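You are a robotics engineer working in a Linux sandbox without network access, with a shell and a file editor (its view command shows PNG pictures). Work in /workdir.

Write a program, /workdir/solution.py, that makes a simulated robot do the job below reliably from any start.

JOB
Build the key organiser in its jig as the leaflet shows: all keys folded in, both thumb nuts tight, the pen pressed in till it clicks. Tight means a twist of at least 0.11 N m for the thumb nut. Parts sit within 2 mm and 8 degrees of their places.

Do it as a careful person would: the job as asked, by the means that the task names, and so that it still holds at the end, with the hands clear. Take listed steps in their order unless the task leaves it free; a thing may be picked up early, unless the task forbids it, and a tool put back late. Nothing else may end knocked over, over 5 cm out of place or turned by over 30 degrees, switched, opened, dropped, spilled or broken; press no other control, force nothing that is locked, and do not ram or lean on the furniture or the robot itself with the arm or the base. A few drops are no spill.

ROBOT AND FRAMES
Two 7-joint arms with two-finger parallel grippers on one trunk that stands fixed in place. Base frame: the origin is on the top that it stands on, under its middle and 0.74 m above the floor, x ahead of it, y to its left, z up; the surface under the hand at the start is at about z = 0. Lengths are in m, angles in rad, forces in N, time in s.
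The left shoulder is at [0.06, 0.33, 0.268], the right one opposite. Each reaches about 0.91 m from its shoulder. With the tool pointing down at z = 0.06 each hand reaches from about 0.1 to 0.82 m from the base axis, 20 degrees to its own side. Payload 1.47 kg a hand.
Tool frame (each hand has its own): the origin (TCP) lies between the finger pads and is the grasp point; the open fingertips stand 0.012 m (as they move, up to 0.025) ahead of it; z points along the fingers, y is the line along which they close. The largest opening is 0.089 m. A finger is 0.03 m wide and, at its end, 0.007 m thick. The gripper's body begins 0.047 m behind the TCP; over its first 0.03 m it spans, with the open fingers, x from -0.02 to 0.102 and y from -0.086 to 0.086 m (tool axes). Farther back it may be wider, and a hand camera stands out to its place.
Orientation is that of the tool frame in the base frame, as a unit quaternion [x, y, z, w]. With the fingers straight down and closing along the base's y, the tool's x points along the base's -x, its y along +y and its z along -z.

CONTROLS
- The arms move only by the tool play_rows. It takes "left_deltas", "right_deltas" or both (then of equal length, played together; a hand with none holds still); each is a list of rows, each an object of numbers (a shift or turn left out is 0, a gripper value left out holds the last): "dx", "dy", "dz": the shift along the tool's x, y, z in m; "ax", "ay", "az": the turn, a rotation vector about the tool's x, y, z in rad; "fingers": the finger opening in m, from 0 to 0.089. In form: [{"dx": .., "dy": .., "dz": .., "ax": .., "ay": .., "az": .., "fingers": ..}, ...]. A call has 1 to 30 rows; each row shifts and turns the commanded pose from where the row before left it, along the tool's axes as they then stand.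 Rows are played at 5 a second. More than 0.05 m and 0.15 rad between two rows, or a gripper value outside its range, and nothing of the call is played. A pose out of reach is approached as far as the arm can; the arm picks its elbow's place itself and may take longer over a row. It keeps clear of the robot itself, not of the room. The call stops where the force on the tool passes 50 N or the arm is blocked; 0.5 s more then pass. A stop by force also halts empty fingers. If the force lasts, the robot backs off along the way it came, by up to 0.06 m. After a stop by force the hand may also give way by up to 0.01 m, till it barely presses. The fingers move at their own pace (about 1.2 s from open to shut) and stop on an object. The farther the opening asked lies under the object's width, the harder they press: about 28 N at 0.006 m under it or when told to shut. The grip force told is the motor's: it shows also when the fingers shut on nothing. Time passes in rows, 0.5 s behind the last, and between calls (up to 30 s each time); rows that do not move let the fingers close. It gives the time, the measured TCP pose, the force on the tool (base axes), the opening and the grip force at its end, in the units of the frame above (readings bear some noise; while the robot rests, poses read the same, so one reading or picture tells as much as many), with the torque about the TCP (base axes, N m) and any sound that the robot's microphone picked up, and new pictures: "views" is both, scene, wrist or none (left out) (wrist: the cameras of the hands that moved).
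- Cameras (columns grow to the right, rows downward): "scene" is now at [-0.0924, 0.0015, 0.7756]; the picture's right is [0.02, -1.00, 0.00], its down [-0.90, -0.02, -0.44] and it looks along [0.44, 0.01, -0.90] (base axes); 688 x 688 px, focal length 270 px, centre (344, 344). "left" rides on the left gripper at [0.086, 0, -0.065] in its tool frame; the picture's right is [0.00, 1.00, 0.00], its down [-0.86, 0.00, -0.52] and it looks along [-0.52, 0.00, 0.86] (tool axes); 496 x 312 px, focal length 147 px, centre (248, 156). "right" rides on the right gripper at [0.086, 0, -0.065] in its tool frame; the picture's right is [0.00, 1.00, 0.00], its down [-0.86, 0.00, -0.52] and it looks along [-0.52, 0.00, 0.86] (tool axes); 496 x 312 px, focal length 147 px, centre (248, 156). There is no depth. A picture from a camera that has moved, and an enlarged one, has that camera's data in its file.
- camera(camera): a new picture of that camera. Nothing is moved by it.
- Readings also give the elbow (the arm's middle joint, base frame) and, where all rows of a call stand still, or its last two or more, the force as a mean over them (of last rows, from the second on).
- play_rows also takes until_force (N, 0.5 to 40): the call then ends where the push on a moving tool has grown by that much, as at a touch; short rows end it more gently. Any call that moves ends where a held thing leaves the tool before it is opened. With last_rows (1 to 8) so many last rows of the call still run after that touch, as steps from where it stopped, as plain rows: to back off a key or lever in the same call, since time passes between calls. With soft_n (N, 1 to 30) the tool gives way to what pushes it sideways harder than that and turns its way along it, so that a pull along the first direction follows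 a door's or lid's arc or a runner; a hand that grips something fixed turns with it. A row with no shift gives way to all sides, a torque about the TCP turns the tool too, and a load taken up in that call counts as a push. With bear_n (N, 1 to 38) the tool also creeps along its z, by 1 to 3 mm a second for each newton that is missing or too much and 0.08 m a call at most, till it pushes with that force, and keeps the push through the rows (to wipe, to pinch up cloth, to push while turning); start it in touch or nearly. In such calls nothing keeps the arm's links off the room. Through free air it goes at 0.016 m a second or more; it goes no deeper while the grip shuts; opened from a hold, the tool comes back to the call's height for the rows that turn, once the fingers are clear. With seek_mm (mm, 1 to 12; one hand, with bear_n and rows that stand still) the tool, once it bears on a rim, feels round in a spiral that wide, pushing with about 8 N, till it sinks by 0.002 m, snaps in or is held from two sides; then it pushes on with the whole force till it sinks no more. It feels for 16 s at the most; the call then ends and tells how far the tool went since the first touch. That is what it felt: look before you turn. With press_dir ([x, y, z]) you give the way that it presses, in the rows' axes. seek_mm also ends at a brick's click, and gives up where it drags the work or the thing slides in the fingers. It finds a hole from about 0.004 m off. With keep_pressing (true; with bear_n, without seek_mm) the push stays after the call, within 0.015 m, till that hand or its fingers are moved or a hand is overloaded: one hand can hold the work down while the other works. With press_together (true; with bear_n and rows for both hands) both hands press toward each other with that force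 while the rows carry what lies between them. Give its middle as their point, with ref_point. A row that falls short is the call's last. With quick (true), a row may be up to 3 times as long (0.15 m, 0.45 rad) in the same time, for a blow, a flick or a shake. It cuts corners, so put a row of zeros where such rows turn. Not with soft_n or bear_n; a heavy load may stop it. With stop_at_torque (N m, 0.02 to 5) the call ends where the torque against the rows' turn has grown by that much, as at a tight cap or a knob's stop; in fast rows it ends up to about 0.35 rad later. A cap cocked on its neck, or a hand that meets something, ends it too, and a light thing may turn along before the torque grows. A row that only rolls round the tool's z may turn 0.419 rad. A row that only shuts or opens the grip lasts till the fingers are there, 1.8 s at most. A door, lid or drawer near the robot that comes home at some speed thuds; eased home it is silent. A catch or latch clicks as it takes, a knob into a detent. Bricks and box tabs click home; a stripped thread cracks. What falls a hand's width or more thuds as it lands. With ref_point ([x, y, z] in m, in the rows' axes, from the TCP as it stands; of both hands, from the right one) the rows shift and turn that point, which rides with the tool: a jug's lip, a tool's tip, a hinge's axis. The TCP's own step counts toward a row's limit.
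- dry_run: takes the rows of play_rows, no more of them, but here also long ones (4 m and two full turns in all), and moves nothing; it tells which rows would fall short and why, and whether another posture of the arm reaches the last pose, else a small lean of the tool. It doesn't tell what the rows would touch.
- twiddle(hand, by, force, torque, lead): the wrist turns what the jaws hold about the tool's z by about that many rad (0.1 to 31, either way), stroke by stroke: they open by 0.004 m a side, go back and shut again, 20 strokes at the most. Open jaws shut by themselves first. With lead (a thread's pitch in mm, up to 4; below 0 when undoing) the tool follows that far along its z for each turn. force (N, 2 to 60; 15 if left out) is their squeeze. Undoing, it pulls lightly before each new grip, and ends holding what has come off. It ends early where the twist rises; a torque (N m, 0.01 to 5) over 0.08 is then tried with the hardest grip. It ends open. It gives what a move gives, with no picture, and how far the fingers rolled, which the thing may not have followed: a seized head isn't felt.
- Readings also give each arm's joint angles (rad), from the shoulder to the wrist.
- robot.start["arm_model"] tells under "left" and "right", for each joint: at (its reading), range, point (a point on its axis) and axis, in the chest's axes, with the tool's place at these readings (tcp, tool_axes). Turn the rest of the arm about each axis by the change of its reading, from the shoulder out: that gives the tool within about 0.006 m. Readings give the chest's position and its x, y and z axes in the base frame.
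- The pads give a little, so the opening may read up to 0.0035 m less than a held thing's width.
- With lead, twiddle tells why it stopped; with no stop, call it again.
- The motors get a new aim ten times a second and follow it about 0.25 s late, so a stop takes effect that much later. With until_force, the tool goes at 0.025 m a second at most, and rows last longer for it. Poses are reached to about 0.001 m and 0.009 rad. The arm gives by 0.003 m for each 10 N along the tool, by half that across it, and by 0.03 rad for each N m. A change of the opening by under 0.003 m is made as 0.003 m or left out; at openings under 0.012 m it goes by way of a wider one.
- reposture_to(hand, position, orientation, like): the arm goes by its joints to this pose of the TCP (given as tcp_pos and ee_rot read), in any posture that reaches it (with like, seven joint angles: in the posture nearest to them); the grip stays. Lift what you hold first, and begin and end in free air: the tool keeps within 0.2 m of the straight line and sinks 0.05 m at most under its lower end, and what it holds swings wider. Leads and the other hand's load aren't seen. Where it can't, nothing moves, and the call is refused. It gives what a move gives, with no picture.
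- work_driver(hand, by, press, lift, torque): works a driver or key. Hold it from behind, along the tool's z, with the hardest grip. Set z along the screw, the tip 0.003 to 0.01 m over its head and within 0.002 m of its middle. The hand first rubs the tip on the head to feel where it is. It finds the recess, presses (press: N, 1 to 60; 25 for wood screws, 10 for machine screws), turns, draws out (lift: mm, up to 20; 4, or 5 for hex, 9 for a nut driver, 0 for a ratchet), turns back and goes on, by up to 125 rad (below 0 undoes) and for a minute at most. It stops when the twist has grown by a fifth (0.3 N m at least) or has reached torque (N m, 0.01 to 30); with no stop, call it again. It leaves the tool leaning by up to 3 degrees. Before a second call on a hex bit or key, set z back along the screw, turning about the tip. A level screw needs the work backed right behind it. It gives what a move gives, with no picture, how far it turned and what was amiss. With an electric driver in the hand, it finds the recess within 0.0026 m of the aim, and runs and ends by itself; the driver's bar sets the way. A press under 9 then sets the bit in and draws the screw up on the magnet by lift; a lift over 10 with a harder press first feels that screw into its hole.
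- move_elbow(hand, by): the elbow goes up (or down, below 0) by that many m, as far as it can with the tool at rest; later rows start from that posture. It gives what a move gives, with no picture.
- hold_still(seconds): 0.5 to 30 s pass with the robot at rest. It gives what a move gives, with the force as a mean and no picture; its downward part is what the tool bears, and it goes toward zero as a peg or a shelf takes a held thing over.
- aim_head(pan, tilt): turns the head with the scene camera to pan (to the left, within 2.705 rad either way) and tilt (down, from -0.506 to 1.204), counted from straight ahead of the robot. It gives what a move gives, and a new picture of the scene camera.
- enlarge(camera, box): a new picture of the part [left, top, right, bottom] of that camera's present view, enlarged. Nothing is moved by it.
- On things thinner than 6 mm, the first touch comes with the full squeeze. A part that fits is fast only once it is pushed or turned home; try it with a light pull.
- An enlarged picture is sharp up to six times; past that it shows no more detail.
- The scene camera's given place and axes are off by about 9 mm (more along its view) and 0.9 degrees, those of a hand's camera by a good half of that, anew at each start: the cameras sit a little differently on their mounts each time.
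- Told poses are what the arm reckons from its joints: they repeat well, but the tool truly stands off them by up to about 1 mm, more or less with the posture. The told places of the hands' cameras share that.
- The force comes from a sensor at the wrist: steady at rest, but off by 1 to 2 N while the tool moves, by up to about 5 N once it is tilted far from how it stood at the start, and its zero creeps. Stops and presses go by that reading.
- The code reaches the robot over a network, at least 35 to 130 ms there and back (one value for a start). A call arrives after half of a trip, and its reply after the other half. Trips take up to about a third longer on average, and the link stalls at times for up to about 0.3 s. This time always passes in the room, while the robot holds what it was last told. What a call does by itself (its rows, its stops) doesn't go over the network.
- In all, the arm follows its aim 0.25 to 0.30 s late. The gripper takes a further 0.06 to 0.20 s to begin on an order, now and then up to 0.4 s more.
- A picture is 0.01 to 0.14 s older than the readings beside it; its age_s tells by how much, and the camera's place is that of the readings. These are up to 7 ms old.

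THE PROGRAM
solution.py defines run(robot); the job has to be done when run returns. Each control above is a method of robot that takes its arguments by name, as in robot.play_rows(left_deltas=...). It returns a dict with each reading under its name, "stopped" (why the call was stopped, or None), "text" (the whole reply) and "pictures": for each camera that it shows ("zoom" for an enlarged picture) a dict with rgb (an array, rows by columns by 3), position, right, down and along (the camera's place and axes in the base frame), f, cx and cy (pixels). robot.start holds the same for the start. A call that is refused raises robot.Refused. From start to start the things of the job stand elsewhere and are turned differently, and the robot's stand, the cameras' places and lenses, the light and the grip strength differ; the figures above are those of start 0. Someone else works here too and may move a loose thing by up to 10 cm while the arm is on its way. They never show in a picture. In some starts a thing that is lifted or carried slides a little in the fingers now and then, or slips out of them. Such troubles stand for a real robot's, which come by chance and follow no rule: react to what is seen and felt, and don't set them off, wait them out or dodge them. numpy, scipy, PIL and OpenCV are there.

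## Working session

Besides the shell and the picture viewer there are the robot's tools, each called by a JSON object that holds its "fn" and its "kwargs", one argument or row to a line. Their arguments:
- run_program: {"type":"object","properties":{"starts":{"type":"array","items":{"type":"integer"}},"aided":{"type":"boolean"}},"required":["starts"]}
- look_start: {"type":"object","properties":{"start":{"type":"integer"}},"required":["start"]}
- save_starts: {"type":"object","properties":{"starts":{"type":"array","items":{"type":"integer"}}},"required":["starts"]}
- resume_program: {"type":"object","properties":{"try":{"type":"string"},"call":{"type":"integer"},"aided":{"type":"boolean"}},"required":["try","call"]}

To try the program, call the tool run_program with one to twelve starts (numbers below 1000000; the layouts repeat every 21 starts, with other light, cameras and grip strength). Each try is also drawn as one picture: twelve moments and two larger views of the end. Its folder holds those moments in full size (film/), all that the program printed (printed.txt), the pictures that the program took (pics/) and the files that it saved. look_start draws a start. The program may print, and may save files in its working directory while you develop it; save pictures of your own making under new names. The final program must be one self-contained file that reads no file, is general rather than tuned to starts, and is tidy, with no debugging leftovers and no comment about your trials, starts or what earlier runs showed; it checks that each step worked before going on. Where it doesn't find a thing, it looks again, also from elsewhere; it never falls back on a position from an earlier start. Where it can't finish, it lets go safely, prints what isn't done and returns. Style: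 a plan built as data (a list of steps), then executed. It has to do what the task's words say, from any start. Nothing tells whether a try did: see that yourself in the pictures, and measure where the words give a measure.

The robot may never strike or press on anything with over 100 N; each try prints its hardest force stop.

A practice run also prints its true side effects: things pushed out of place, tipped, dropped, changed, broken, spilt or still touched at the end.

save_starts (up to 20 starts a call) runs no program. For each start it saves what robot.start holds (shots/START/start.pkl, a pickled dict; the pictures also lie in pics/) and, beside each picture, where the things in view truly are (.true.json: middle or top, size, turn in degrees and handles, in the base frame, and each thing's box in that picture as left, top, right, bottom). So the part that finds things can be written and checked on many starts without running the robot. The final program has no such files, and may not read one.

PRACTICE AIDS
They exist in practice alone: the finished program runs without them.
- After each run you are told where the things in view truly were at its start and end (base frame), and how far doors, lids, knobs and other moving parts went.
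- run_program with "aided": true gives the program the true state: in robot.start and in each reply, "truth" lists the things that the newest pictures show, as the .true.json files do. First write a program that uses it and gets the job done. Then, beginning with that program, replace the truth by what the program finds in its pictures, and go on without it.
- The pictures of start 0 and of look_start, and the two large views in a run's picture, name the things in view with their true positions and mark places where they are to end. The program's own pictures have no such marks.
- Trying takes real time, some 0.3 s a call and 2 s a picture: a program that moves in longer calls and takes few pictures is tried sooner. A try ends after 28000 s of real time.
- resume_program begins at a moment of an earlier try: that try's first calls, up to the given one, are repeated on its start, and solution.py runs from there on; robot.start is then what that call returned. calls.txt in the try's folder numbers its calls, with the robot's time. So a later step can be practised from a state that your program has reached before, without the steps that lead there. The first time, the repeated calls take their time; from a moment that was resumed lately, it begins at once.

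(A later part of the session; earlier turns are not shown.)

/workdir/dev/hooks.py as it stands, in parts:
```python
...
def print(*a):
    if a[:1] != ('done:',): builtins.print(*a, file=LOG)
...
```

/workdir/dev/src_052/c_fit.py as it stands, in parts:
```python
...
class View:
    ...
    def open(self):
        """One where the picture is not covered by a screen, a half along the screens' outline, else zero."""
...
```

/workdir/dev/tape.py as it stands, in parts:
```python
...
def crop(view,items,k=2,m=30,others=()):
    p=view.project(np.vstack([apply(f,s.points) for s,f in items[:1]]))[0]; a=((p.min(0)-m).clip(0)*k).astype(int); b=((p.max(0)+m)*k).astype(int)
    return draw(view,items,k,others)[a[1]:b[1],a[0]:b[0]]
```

View /workdir/runs/052_start67/film.png

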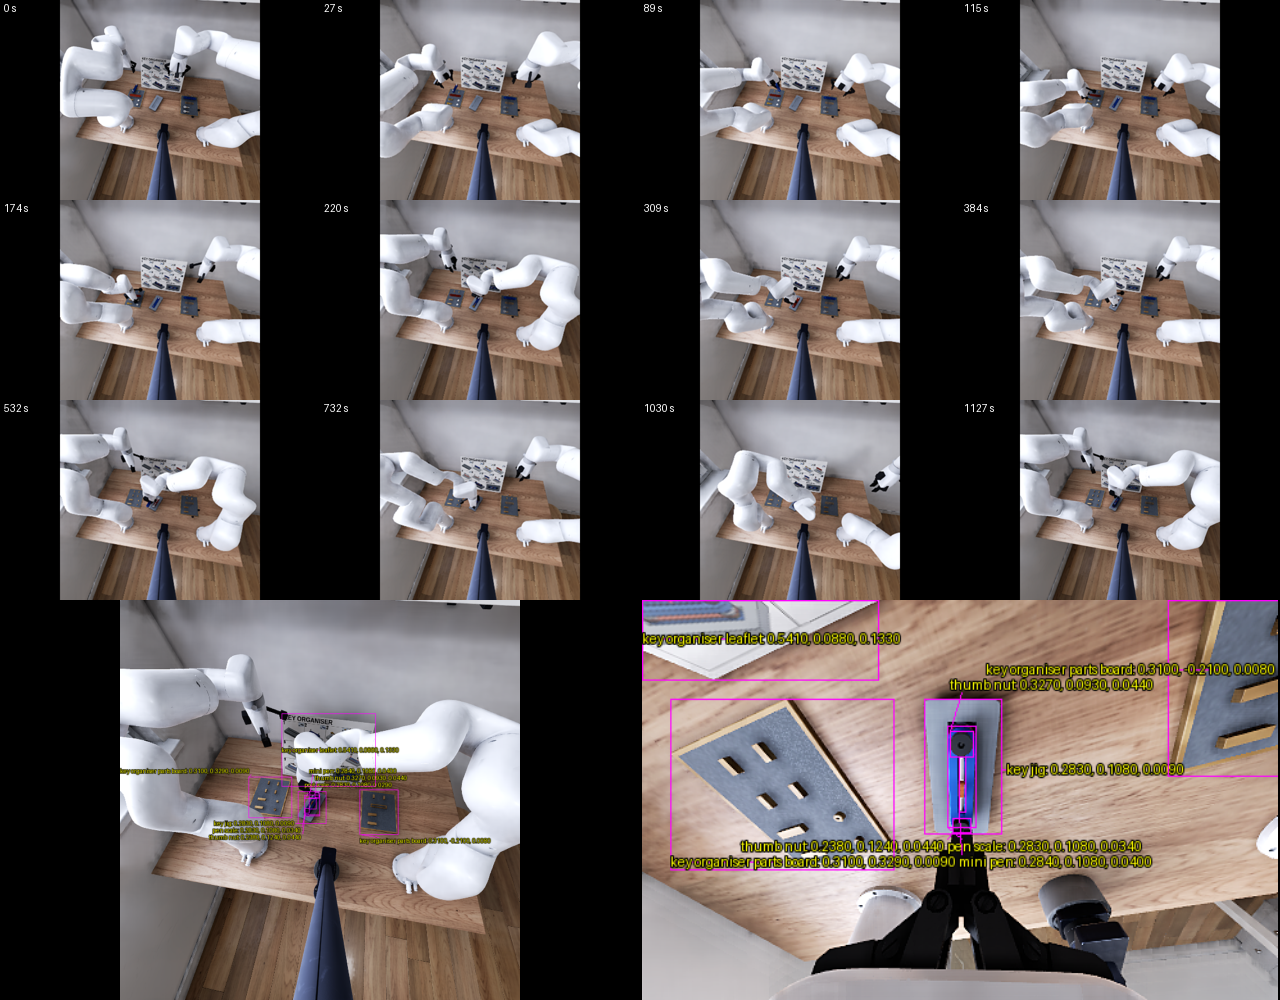

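{"fn": "run_program", "kwargs": {
  "starts": [69,70,71,72,73,75,76]
}}

```text
start 69: the program ran to its end; ended at 1015 s after 528 calls; force stops 0; side effects: none; picture: runs/053_start69/film.png
truly, at the start (base frame, m): key jig middle [0.171, -0.062, 0.009], turned -43.0 degrees; post scale middle [0.179, 0.271, 0.026], turned 58.0 degrees; brass door key middle [0.227, 0.207, 0.017], turned -91.0 degrees; brass door key middle [0.182, 0.207, 0.017], turned -91.0 degrees; steel door key middle [0.209, -0.298, 0.017], turned -99.0 degrees; steel door key middle [0.165, -0.292, 0.017], turned -99.0 degrees; liner plate middle [0.276, 0.178, 0.017], turned -91.0 degrees; spacer ring middle [0.226, 0.131, 0.018], turned -91.0 degrees; spacer ring middle [0.181, 0.131, 0.018], turned -91.0 degrees; pen scale middle [0.304, -0.341, 0.02], turned -99.0 degrees; thumb nut middle [0.367, -0.45, 0.006], turned -48.0 degrees; thumb nut middle [0.157, -0.423, 0.01], turned -3.0 degrees; mini pen middle [0.229, -0.372, 0.011], turned -98.0 degrees; key organiser leaflet middle [0.493, -0.11, 0.133], turned -88.0 degrees; key organiser parts board middle [0.256, 0.178, 0.009], turned -91.0 degrees; key organiser parts board middle [0.235, -0.33, 0.008], turned -99.0 degrees
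truly, at the end (base frame, m): key jig middle [0.171, -0.062, 0.009], turned -43.0 degrees; liner plate middle [0.17, -0.062, 0.023], turned -43.0 degrees; pen scale middle [0.171, -0.062, 0.034], turned -43.0 degrees; thumb nut middle [0.204, -0.094, 0.044], turned -13.0 degrees; thumb nut middle [0.136, -0.03, 0.044], turned 139.0 degrees; mini pen middle [0.171, -0.063, 0.04], turned 137.0 degrees; key organiser leaflet middle [0.493, -0.11, 0.133], turned -88.0 degrees; key organiser parts board middle [0.256, 0.178, 0.009], turned -91.0 degrees; key organiser parts board middle [0.235, -0.33, 0.008], turned -99.0 degrees
done: lay the post scale in the jig's pocket
done: put a brass key on its post
done: put a brass key on its post
done: have both brass keys folded in
done: put the liner on the posts
the steel key missed the post
the steel key missed the post
done: put a steel key on its post
done: put a steel key on its post
done: put a spacer ring on its post
done: put a spacer ring on its post
done: have both steel keys folded in
done: put the pen scale on the posts, slot up
done: screw a thumb nut on tight
done: screw a thumb nut on tight
done: press the pen in till it clicks

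start 70: the program ran to its end; ended at 926 s after 474 calls; force stops 0; side effects: none; picture: runs/053_start70/film.png
truly, at the start (base frame, m): key jig middle [0.253, -0.176, 0.009], turned 138.0 degrees; post scale middle [0.339, 0.09, 0.026], turned 175.0 degrees; brass door key middle [0.278, 0.185, 0.017], turned -94.0 degrees; brass door key middle [0.234, 0.189, 0.017], turned -94.0 degrees; steel door key middle [0.262, -0.338, 0.017], turned -94.0 degrees; steel door key middle [0.217, -0.335, 0.017], turned -94.0 degrees; liner plate middle [0.326, 0.153, 0.025], turned -94.0 degrees; spacer ring middle [0.273, 0.11, 0.018], turned -94.0 degrees; spacer ring middle [0.228, 0.113, 0.018], turned -94.0 degrees; pen scale middle [0.359, -0.373, 0.02], turned -94.0 degrees; thumb nut middle [0.256, -0.414, 0.014], turned -94.0 degrees; thumb nut middle [0.204, -0.43, 0.014], turned 107.0 degrees; mini pen middle [0.27, -0.464, 0.007], turned 172.0 degrees; key organiser leaflet middle [0.56, -0.045, 0.133], turned -91.0 degrees; key organiser parts board middle [0.29, -0.368, 0.008], turned -94.0 degrees; key organiser parts board middle [0.306, 0.155, 0.009], turned -94.0 degrees
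truly, at the end (base frame, m): key jig middle [0.253, -0.176, 0.009], turned 138.0 degrees; post scale middle [0.253, -0.177, 0.029], turned 138.0 degrees; brass door key middle [0.23, -0.156, 0.021], turned -42.0 degrees; brass door key middle [0.277, -0.198, 0.021], turned 138.0 degrees; steel door key middle [0.277, -0.198, 0.025], turned 138.0 degrees; steel door key middle [0.23, -0.156, 0.025], turned -42.0 degrees; liner plate middle [0.254, -0.177, 0.023], turned -42.0 degrees; spacer ring middle [0.218, -0.145, 0.028], turned -87.0 degrees; spacer ring middle [0.289, -0.208, 0.028], turned -79.0 degrees; pen scale middle [0.254, -0.177, 0.034], turned -42.0 degrees; thumb nut middle [0.288, -0.208, 0.044], turned -123.0 degrees; thumb nut middle [0.218, -0.145, 0.044], turned 79.0 degrees; mini pen middle [0.255, -0.178, 0.04], turned 138.0 degrees; key organiser parts board middle [0.29, -0.368, 0.008], turned -94.0 degrees; key organiser parts board middle [0.306, 0.156, 0.009], turned -94.0 degrees; key organiser leaflet middle [0.56, -0.045, 0.133], turned -91.0 degrees
done: lay the post scale in the jig's pocket
done: put a brass key on its post
done: put a brass key on its post
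done: have both brass keys folded in
done: put the liner on the posts
done: put a steel key on its post
done: put a steel key on its post
done: put a spacer ring on its post
done: put a spacer ring on its post
done: have both steel keys folded in
done: put the pen scale on the posts, slot up
done: screw a thumb nut on tight
done: screw a thumb nut on tight
done: press the pen in till it clicks

start 71: the program ran to its end; ended at 895 s after 449 calls; force stops 0; side effects: none; picture: runs/053_start71/film.png
truly, at the start (base frame, m): key jig middle [0.28, 0.082, 0.009], turned 171.0 degrees; post scale middle [0.268, 0.346, 0.028], turned 10.0 degrees; brass door key middle [0.33, 0.308, 0.017], turned -90.0 degrees; brass door key middle [0.286, 0.305, 0.017], turned -90.0 degrees; steel door key middle [0.313, -0.209, 0.017], turned -121.0 degrees; steel door key middle [0.274, -0.186, 0.017], turned -121.0 degrees; liner plate middle [0.38, 0.28, 0.017], turned -90.0 degrees; spacer ring middle [0.33, 0.232, 0.018], turned -90.0 degrees; spacer ring middle [0.285, 0.232, 0.018], turned -90.0 degrees; pen scale middle [0.384, -0.285, 0.02], turned -121.0 degrees; thumb nut middle [0.298, -0.313, 0.014], turned 55.0 degrees; thumb nut middle [0.388, -0.167, 0.01], turned 145.0 degrees; mini pen middle [0.342, -0.258, 0.015], turned -121.0 degrees; key organiser leaflet middle [0.577, -0.04, 0.133], turned -91.0 degrees; key organiser parts board middle [0.36, 0.28, 0.009], turned -90.0 degrees; key organiser parts board middle [0.324, -0.249, 0.008], turned -121.0 degrees
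truly, at the end (base frame, m): key jig middle [0.28, 0.082, 0.009], turned 171.0 degrees; post scale middle [0.28, 0.082, 0.029], turned -9.0 degrees; brass door key middle [0.311, 0.078, 0.021], turned 171.0 degrees; brass door key middle [0.25, 0.088, 0.021], turned -7.0 degrees; steel door key middle [0.311, 0.078, 0.025], turned 171.0 degrees; steel door key middle [0.25, 0.087, 0.025], turned -8.0 degrees; liner plate middle [0.281, 0.083, 0.023], turned 171.0 degrees; spacer ring middle [0.234, 0.09, 0.028], turned -99.0 degrees; spacer ring middle [0.326, 0.076, 0.028], turned -99.0 degrees; pen scale middle [0.281, 0.083, 0.034], turned 171.0 degrees; thumb nut middle [0.327, 0.075, 0.044], turned 30.0 degrees; thumb nut middle [0.234, 0.089, 0.044], turned 174.0 degrees; mini pen middle [0.28, 0.083, 0.04], turned -9.0 degrees; key organiser parts board middle [0.36, 0.28, 0.009], turned -90.0 degrees; key organiser leaflet middle [0.577, -0.04, 0.133], turned -91.0 degrees; key organiser parts board middle [0.324, -0.249, 0.008], turned -121.0 degrees
done: lay the post scale in the jig's pocket
done: put a brass key on its post
done: put a brass key on its post
done: have both brass keys folded in
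done: put the liner on the posts
done: put a steel key on its post
done: put a steel key on its post
done: put a spacer ring on its post
done: put a spacer ring on its post
done: have both steel keys folded in
done: put the pen scale on the posts, slot up
done: screw a thumb nut on tight
done: screw a thumb nut on tight
done: press the pen in till it clicks

start 72: the program ran to its end; ended at 988 s after 501 calls; force stops 0; side effects: none; picture: runs/053_start72/film.png
truly, at the start (base frame, m): key jig middle [0.222, 0.005, 0.009], turned 61.0 degrees; post scale middle [0.291, 0.412, 0.029], turned -89.0 degrees; brass door key middle [0.276, 0.364, 0.018], turned -89.0 degrees; brass door key middle [0.231, 0.364, 0.017], turned -89.0 degrees; steel door key middle [0.264, -0.19, 0.017], turned -84.0 degrees; steel door key middle [0.219, -0.195, 0.017], turned -84.0 degrees; liner plate middle [0.326, 0.337, 0.017], turned -89.0 degrees; spacer ring middle [0.277, 0.288, 0.018], turned -89.0 degrees; spacer ring middle [0.232, 0.288, 0.018], turned -89.0 degrees; pen scale middle [0.367, -0.208, 0.02], turned -84.0 degrees; thumb nut middle [0.421, -0.217, 0.006], turned 83.0 degrees; thumb nut middle [0.303, -0.283, 0.014], turned 49.0 degrees; mini pen middle [0.394, -0.299, 0.006], turned 179.0 degrees; key organiser leaflet middle [0.539, 0.058, 0.133], turned -87.0 degrees; key organiser parts board middle [0.306, 0.337, 0.009], turned -89.0 degrees; key organiser parts board middle [0.297, -0.215, 0.008], turned -84.0 degrees
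truly, at the end (base frame, m): key jig middle [0.222, 0.005, 0.009], turned 61.0 degrees; post scale middle [0.222, 0.005, 0.029], turned 61.0 degrees; brass door key middle [0.206, -0.022, 0.021], turned 61.0 degrees; brass door key middle [0.237, 0.032, 0.021], turned -119.0 degrees; steel door key middle [0.207, -0.022, 0.025], turned 61.0 degrees; steel door key middle [0.237, 0.032, 0.025], turned -119.0 degrees; liner plate middle [0.222, 0.004, 0.023], turned -119.0 degrees; spacer ring middle [0.199, -0.036, 0.028], turned -23.0 degrees; spacer ring middle [0.245, 0.046, 0.028], turned -153.0 degrees; pen scale middle [0.222, 0.005, 0.034], turned -119.0 degrees; thumb nut middle [0.199, -0.036, 0.044], turned 124.0 degrees; thumb nut middle [0.245, 0.046, 0.044], turned 4.0 degrees; mini pen middle [0.222, 0.004, 0.04], turned 62.0 degrees; key organiser parts board middle [0.297, -0.215, 0.008], turned -84.0 degrees; key organiser leaflet middle [0.539, 0.058, 0.133], turned -87.0 degrees; key organiser parts board middle [0.306, 0.337, 0.009], turned -89.0 degrees
the post scale caught on the pocket's rim
done: lay the post scale in the jig's pocket
done: put a brass key on its post
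done: put a brass key on its post
done: have both brass keys folded in
done: put the liner on the posts
done: put a steel key on its post
done: put a steel key on its post
done: put a spacer ring on its post
done: put a spacer ring on its post
done: have both steel keys folded in
done: put the pen scale on the posts, slot up
done: screw a thumb nut on tight
done: screw a thumb nut on tight
done: press the pen in till it clicks

start 73: the program ran to its end; ended at 910 s after 453 calls; force stops 0; side effects: none; picture: runs/053_start73/film.png
truly, at the start (base frame, m): key jig middle [0.365, 0.088, 0.009], turned 18.0 degrees; post scale middle [0.283, 0.255, 0.028], turned -132.0 degrees; brass door key middle [0.33, 0.308, 0.017], turned -90.0 degrees; brass door key middle [0.285, 0.307, 0.022], turned -91.0 degrees; steel door key middle [0.332, -0.244, 0.017], turned -90.0 degrees; steel door key middle [0.287, -0.245, 0.017], turned -90.0 degrees; liner plate middle [0.38, 0.28, 0.017], turned -90.0 degrees; spacer ring middle [0.33, 0.232, 0.018], turned -90.0 degrees; spacer ring middle [0.286, 0.231, 0.018], turned -88.0 degrees; pen scale middle [0.432, -0.272, 0.02], turned -90.0 degrees; thumb nut middle [0.386, -0.332, 0.014], turned 11.0 degrees; thumb nut middle [0.389, -0.191, 0.014], turned 47.0 degrees; mini pen middle [0.305, -0.324, 0.011], turned 125.0 degrees; key organiser parts board middle [0.36, 0.28, 0.009], turned -90.0 degrees; key organiser leaflet middle [0.6, 0.083, 0.133], turned -86.0 degrees; key organiser parts board middle [0.362, -0.272, 0.008], turned -90.0 degrees
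truly, at the end (base frame, m): key jig middle [0.365, 0.088, 0.009], turned 18.0 degrees; post scale middle [0.365, 0.087, 0.029], turned -162.0 degrees; brass door key middle [0.336, 0.078, 0.021], turned 17.0 degrees; brass door key middle [0.395, 0.097, 0.021], turned -162.0 degrees; liner plate middle [0.365, 0.088, 0.023], turned -163.0 degrees; spacer ring middle [0.408, 0.102, 0.028], turned -131.0 degrees; spacer ring middle [0.32, 0.072, 0.028], turned -82.0 degrees; pen scale middle [0.364, 0.087, 0.034], turned -162.0 degrees; thumb nut middle [0.32, 0.073, 0.044], turned 72.0 degrees; thumb nut middle [0.409, 0.102, 0.044], turned 19.0 degrees; mini pen middle [0.363, 0.087, 0.04], turned 19.0 degrees; key organiser leaflet middle [0.6, 0.083, 0.133], turned -86.0 degrees; key organiser parts board middle [0.36, 0.28, 0.009], turned -90.0 degrees; key organiser parts board middle [0.362, -0.273, 0.008], turned -90.0 degrees
done: lay the post scale in the jig's pocket
done: put a brass key on its post
done: put a brass key on its post
done: have both brass keys folded in
done: put the liner on the posts
done: put a steel key on its post
done: put a steel key on its post
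done: put a spacer ring on its post
done: put a spacer ring on its post
done: have both steel keys folded in
done: put the pen scale on the posts, slot up
done: screw a thumb nut on tight
done: screw a thumb nut on tight
done: press the pen in till it clicks

start 75: the program ran to its end; ended at 953 s after 476 calls; force stops 0; side effects: none; picture: runs/053_start75/film.png
truly, at the start (base frame, m): key jig middle [0.24, 0.117, 0.009], turned 81.0 degrees; post scale middle [0.247, 0.322, 0.035], turned -37.0 degrees; brass door key middle [0.28, 0.358, 0.017], turned -90.0 degrees; steel door key middle [0.272, -0.18, 0.017], turned -92.0 degrees; steel door key middle [0.227, -0.178, 0.017], turned -92.0 degrees; liner plate middle [0.33, 0.33, 0.017], turned -90.0 degrees; spacer ring middle [0.28, 0.281, 0.018], turned -93.0 degrees; spacer ring middle [0.235, 0.282, 0.018], turned -90.0 degrees; pen scale middle [0.371, -0.211, 0.02], turned -92.0 degrees; thumb nut middle [0.276, -0.285, 0.014], turned 27.0 degrees; thumb nut middle [0.359, -0.304, 0.008], turned 108.0 degrees; mini pen middle [0.323, -0.126, 0.011], turned -59.0 degrees; key organiser leaflet middle [0.559, 0.029, 0.133], turned -90.0 degrees; key organiser parts board middle [0.31, 0.33, 0.009], turned -90.0 degrees; key organiser parts board middle [0.301, -0.209, 0.008], turned -92.0 degrees
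truly, at the end (base frame, m): key jig middle [0.24, 0.117, 0.009], turned 81.0 degrees; post scale middle [0.241, 0.117, 0.029], turned -99.0 degrees; brass door key middle [0.245, 0.148, 0.021], turned -99.0 degrees; liner plate middle [0.241, 0.117, 0.023], turned -99.0 degrees; spacer ring middle [0.233, 0.071, 0.028], turned -122.0 degrees; pen scale middle [0.241, 0.118, 0.034], turned 81.0 degrees; thumb nut middle [0.248, 0.164, 0.044], turned 32.0 degrees; thumb nut middle [0.233, 0.071, 0.044], turned -126.0 degrees; mini pen middle [0.241, 0.117, 0.04], turned 81.0 degrees; key organiser parts board middle [0.31, 0.329, 0.009], turned -90.0 degrees; key organiser parts board middle [0.301, -0.203, 0.008], turned -91.0 degrees; key organiser leaflet middle [0.559, 0.029, 0.133], turned -90.0 degrees
the post scale caught on the pocket's rim
done: lay the post scale in the jig's pocket
done: put a brass key on its post
done: put a brass key on its post
done: have both brass keys folded in
done: put the liner on the posts
done: put a steel key on its post
done: put a steel key on its post
done: put a spacer ring on its post
done: put a spacer ring on its post
done: have both steel keys folded in
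done: put the pen scale on the posts, slot up
done: screw a thumb nut on tight
done: screw a thumb nut on tight
done: press the pen in till it clicks

start 76: the program ran to its end; ended at 1026 s after 505 calls; force stops 0; side effects: none; picture: runs/053_start76/film.png
truly, at the start (base frame, m): key jig middle [0.292, 0.113, 0.009], turned 7.0 degrees; post scale middle [0.2, 0.261, 0.024], turned -1.0 degrees; brass door key middle [0.28, 0.358, 0.017], turned -90.0 degrees; brass door key middle [0.235, 0.358, 0.017], turned -90.0 degrees; steel door key middle [0.271, -0.195, 0.017], turned -93.0 degrees; steel door key middle [0.226, -0.193, 0.017], turned -93.0 degrees; liner plate middle [0.33, 0.33, 0.017], turned -90.0 degrees; spacer ring middle [0.28, 0.282, 0.018], turned -90.0 degrees; spacer ring middle [0.235, 0.283, 0.018], turned -90.0 degrees; pen scale middle [0.369, -0.228, 0.02], turned -93.0 degrees; thumb nut middle [0.244, -0.129, 0.01], turned 158.0 degrees; thumb nut middle [0.222, -0.269, 0.014], turned -93.0 degrees; mini pen middle [0.276, -0.283, 0.011], turned 46.0 degrees; key organiser leaflet middle [0.545, 0.079, 0.133], turned -89.0 degrees; key organiser parts board middle [0.299, -0.224, 0.008], turned -93.0 degrees; key organiser parts board middle [0.31, 0.33, 0.009], turned -90.0 degrees
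truly, at the end (base frame, m): key jig middle [0.292, 0.113, 0.009], turned 7.0 degrees; post scale middle [0.293, 0.113, 0.029], turned 6.0 degrees; brass door key middle [0.323, 0.117, 0.021], turned -174.0 degrees; brass door key middle [0.261, 0.11, 0.021], turned 6.0 degrees; steel door key middle [0.323, 0.117, 0.025], turned -174.0 degrees; steel door key middle [0.261, 0.109, 0.025], turned 6.0 degrees; liner plate middle [0.292, 0.113, 0.023], turned -174.0 degrees; spacer ring middle [0.339, 0.118, 0.028], turned -113.0 degrees; spacer ring middle [0.245, 0.108, 0.028], turned -71.0 degrees; pen scale middle [0.292, 0.113, 0.034], turned 7.0 degrees; thumb nut middle [0.246, 0.108, 0.044], turned 55.0 degrees; thumb nut middle [0.339, 0.118, 0.044], turned -167.0 degrees; mini pen middle [0.293, 0.114, 0.04], turned -173.0 degrees; key organiser leaflet middle [0.545, 0.079, 0.133], turned -89.0 degrees; key organiser parts board middle [0.31, 0.33, 0.009], turned -90.0 degrees; key organiser parts board middle [0.299, -0.224, 0.008], turned -93.0 degrees
done: lay the post scale in the jig's pocket
done: put a brass key on its post
done: put a brass key on its post
done: have both brass keys folded in
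done: put the liner on the posts
done: put a steel key on its post
done: put a steel key on its post
done: put a spacer ring on its post
done: put a spacer ring on its post
done: have both steel keys folded in
done: put the pen scale on the posts, slot up
done: screw a thumb nut on tight
the thumb nut cannot be taken: there is no room for the fingers
done: screw a thumb nut on tight
done: press the pen in till it clicks
```

```bash
cd /workdir; ls runs/053_start69 runs/053_start69/film; python3 - <<'E'
from PIL import Image, ImageDraw
import glob
runs=sorted(glob.glob('runs/052_start*'))+sorted(glob.glob('runs/053_start*'))
for r in runs:
    ps=sorted(glob.glob(r+'/pics/*.png'))
    print(r,len(ps),[p.split('/')[-1] for p in ps[-6:]])
E
```

```text
runs/053_start69:
calls.txt
film
film.png
pics
printed.txt
solution.py

runs/053_start69/film:
00_0s.png
01_30s.png
02_90s.png
03_114s.png
04_167s.png
05_208s.png
06_287s.png
07_359s.png
08_498s.png
09_682s.png
10_936s.png
11_1015s.png
runs/052_start64 135 ['474_zoom.png', '488_zoom.png', '492_zoom.png', '503_zoom.png', '504_zoom.png', '505_zoom.png']
runs/052_start65 168 ['591_zoom.png', '604_zoom.png', '607_zoom.png', '619_zoom.png', '620_zoom.png', '621_zoom.png']
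runs/052_start66 165 ['516_zoom.png', '519_zoom.png', '520_zoom.png', '533_zoom.png', '534_zoom.png', '535_zoom.png']
runs/052_start67 178 ['629_zoom.png', '641_zoom.png', '642_zoom.png', '643_zoom.png', '650_zoom.png', '651_zoom.png']
runs/052_start68 138 ['525_zoom.png', '529_zoom.png', '532_zoom.png', '546_zoom.png', '547_zoom.png', '548_zoom.png']
runs/052_start80 130 ['443_zoom.png', '448_zoom.png', '451_zoom.png', '462_zoom.png', '463_zoom.png', '464_zoom.png']
runs/052_start83 141 ['507_zoom.png', '519_zoom.png', '520_zoom.png', '521_zoom.png', '528_zoom.png', '529_zoom.png']
runs/053_start69 133 ['541_zoom.png', '554_zoom.png', '557_zoom.png', '569_zoom.png', '570_zoom.png', '571_zoom.png']
runs/053_start70 143 ['492_zoom.png', '498_zoom.png', '501_zoom.png', '512_zoom.png', '513_zoom.png', '514_zoom.png']
runs/053_start71 124 ['462_zoom.png', '474_zoom.png', '475_zoom.png', '476_zoom.png', '484_zoom.png', '485_zoom.png']
runs/053_start72 159 ['511_zoom.png', '524_zoom.png', '527_zoom.png', '539_zoom.png', '540_zoom.png', '541_zoom.png']
runs/053_start73 139 ['461_zoom.png', '475_zoom.png', '478_zoom.png', '489_zoom.png', '490_zoom.png', '491_zoom.png']
runs/053_start75 146 ['493_zoom.png', '504_zoom.png', '505_zoom.png', '506_zoom.png', '513_zoom.png', '514_zoom.png']
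runs/053_start76 148 ['521_zoom.png', '532_zoom.png', '533_zoom.png', '534_zoom.png', '541_zoom.png', '542_zoom.png']
```

View /workdir/runs/053_start69/film.png

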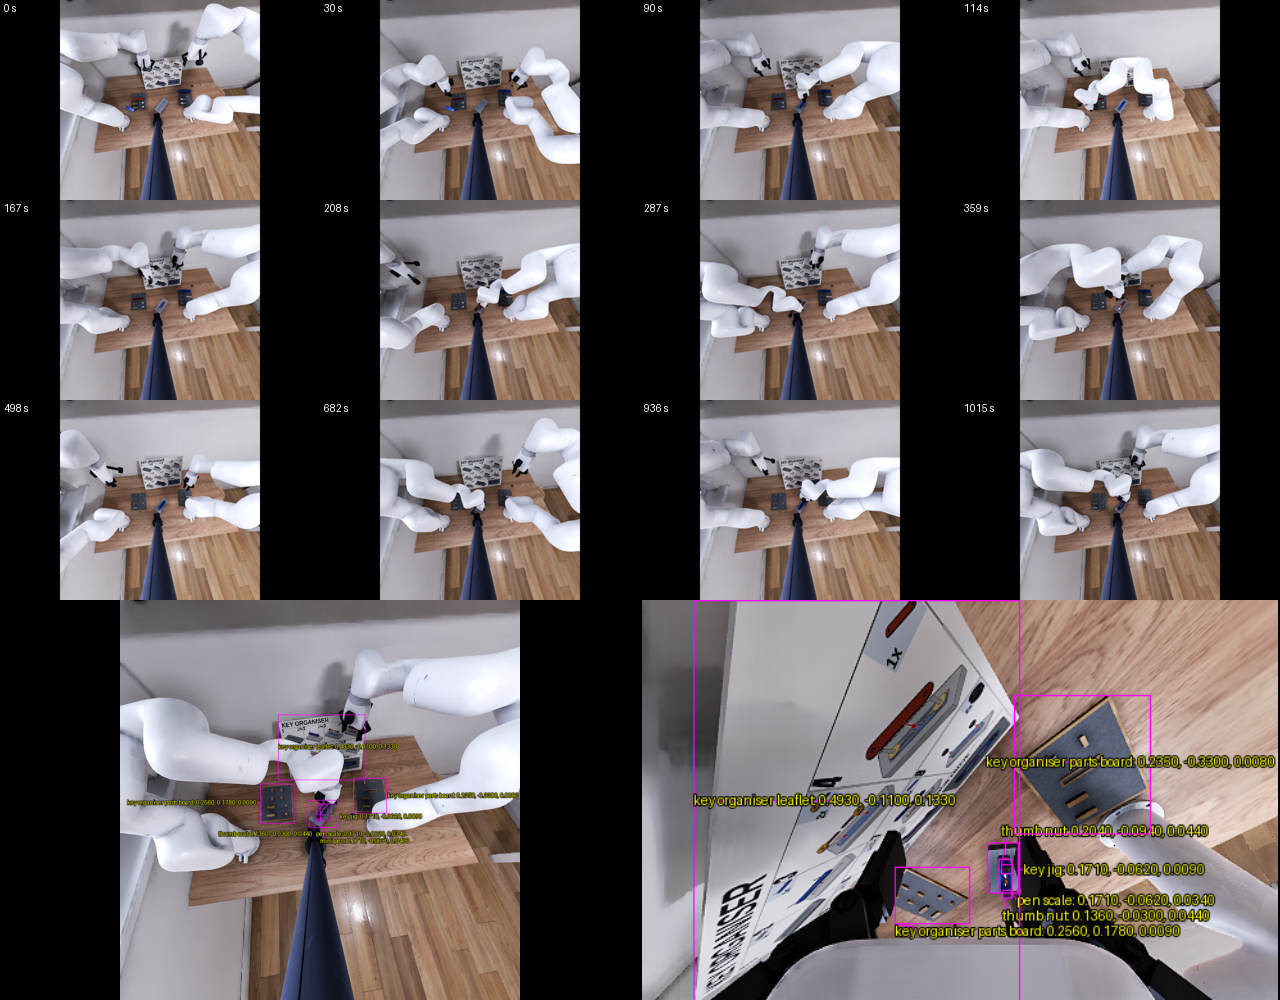

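```bash
cd /workdir; python3 - <<'E'
from PIL import Image, ImageDraw
import glob
for tag in ('052','053'):
    runs=sorted(glob.glob(f'runs/{tag}_start*'))
    W=260
    m=Image.new('RGB',(W*7,W*3),'black')
    d=ImageDraw.Draw(m)
    for i,r in enumerate(runs):
        ps=sorted(glob.glob(r+'/pics/*.png'))[-3:]
        for j,p in enumerate(ps):
            im=Image.open(p).convert('RGB'); im.thumbnail((W,W))
            m.paste(im,(i*W,j*W)); d.text((i*W+3,j*W+3),r.split('start')[1]+' '+p.split('/')[-1][:3],fill='yellow')
    m.save(f'pics/end_{tag}.png')
E
```

```text
(no output)
```

View /workdir/pics/end_052.png

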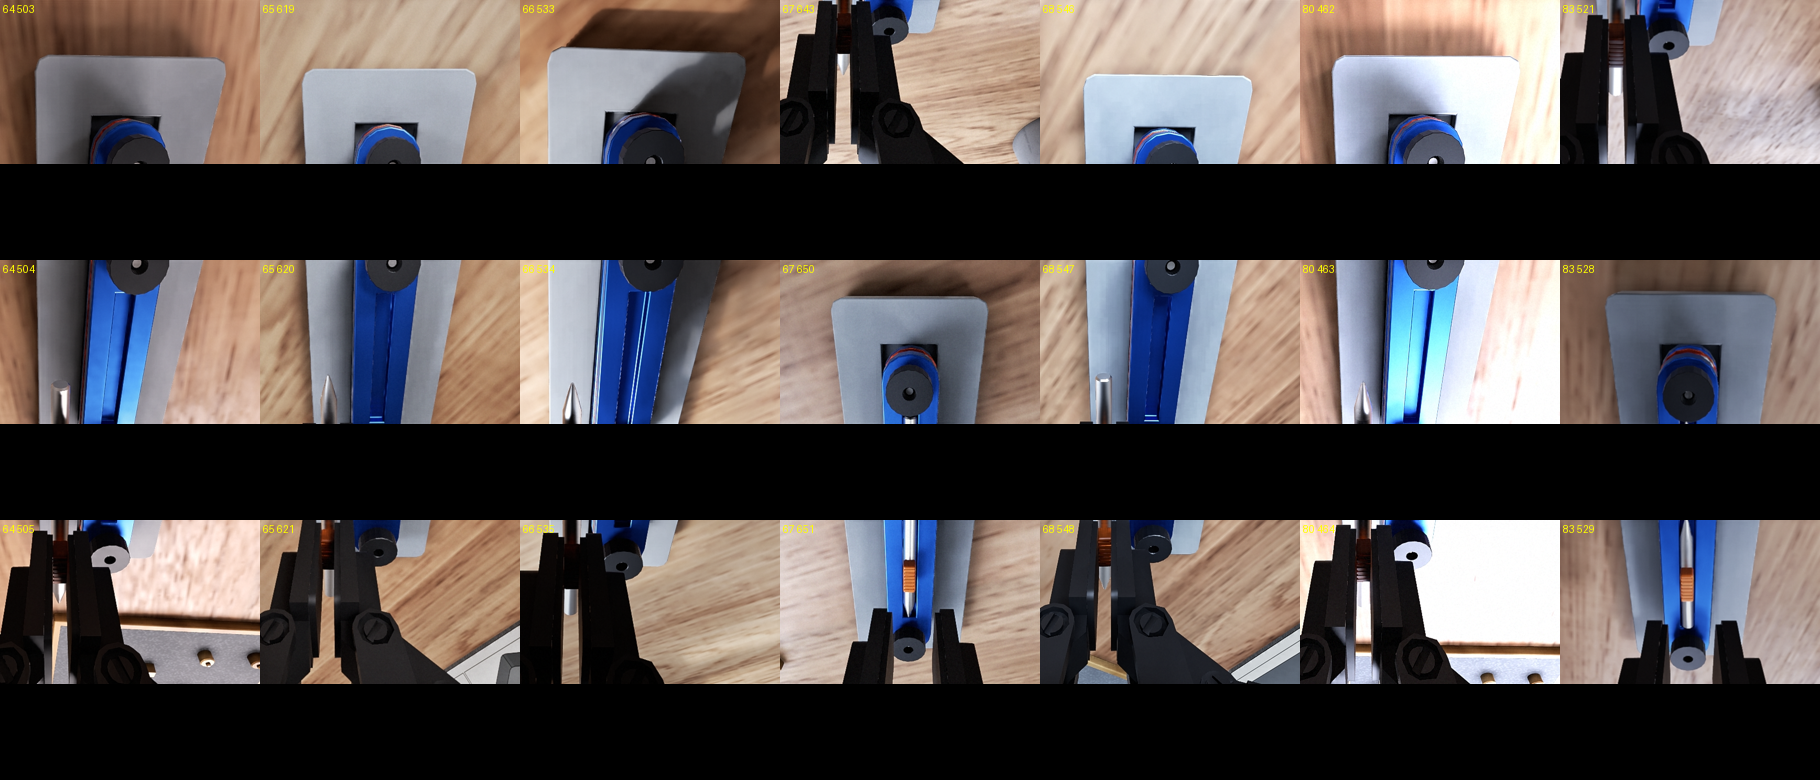

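View /workdir/pics/end_053.png

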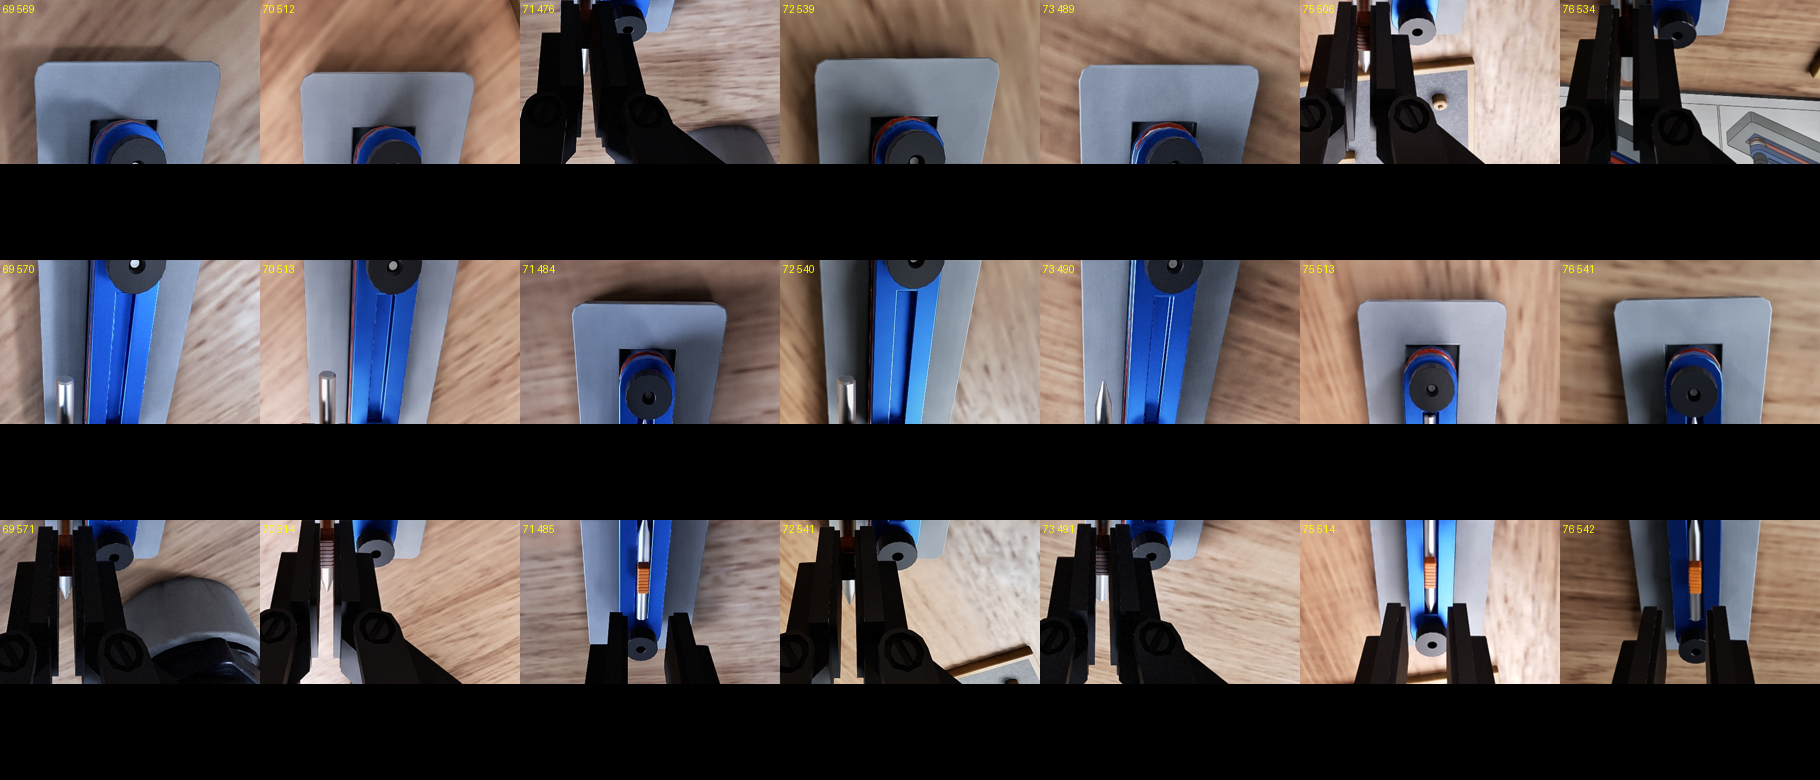

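```bash
cd /workdir; tail -12 runs/053_start69/calls.txt | cut -c1-260; echo; grep -n -i "click" solution.py | head -20; echo; for r in runs/052_start* runs/053_start*; do echo "$r: $(grep -v '^done' $r/printed.txt | tr '\n' ';')"; done
```

```text
515 995.1 s dry_run
516 996.2 s hold_still
517 996.3 s enlarge
518 996.4 s enlarge
519 996.5 s enlarge
520 999.7 s play_rows
521 1001.6 s play_rows
522 1011.0 s play_rows
523 1012.2 s play_rows
524 1013.5 s play_rows
525 1014.5 s play_rows
526 1015.3 s play_rows

1117:        self.held, self.clicked = None, False
1138:        self.clicked |= any(sound in str(reply.get("heard")) for sound in ("snap", "click"))
2426:        """Presses the pen into its slot till it clicks: by its tab, and failing that with shut fingers."""
2428:        arm.clicked = False
2434:        if not arm.clicked:
2438:                raise Trouble("the pen did not click")
2441:        """Presses on the tab of the pen in its slot, ever harder, and tells if it clicked."""
2444:        arm.clicked = False
2449:            if not arm.clicked:
2452:        return arm.clicked
2489:    Step("press the pen in till it clicks", A_PEN, seat_at(0, 22.7), 4.5, Builder.press_in),

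runs/052_start64: 
runs/052_start65: the steel key slipped out of the fingers;
runs/052_start66: 
runs/052_start67: the brass key slipped out of the fingers;the spacer ring does not sit in the fingers as it should;the spacer ring does not sit in the fingers as it should;the spacer ring slipped out of the fingers;
runs/052_start68: the thumb nut cannot be taken: the place is out of reach;the pen is not where it was seen;
runs/052_start80: 
runs/052_start83: 
runs/053_start69: the steel key missed the post;the steel key missed the post;
runs/053_start70: 
runs/053_start71: 
runs/053_start72: the post scale caught on the pocket's rim;
runs/053_start73: 
runs/053_start75: the post scale caught on the pocket's rim;
runs/053_start76: the thumb nut cannot be taken: there is no room for the fingers;
```

```bash
cd /workdir; python3 - <<'E'
from PIL import Image, ImageDraw
import glob
runs=sorted(glob.glob('runs/052_start*'))+sorted(glob.glob('runs/053_start*'))
W,H=480,300
m=Image.new('RGB',(W*4,H*4),'black')
d=ImageDraw.Draw(m)
for i,r in enumerate(runs):
    im=Image.open(r+'/film.png').convert('RGB').crop((642,600,1278,1000)).resize((W,H))
    m.paste(im,((i%4)*W,(i//4)*H)); d.text(((i%4)*W+3,(i//4)*H+3),r.split('start')[1],fill='red')
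m.save('pics/ends.png')
E
```

```text
(no output)
```

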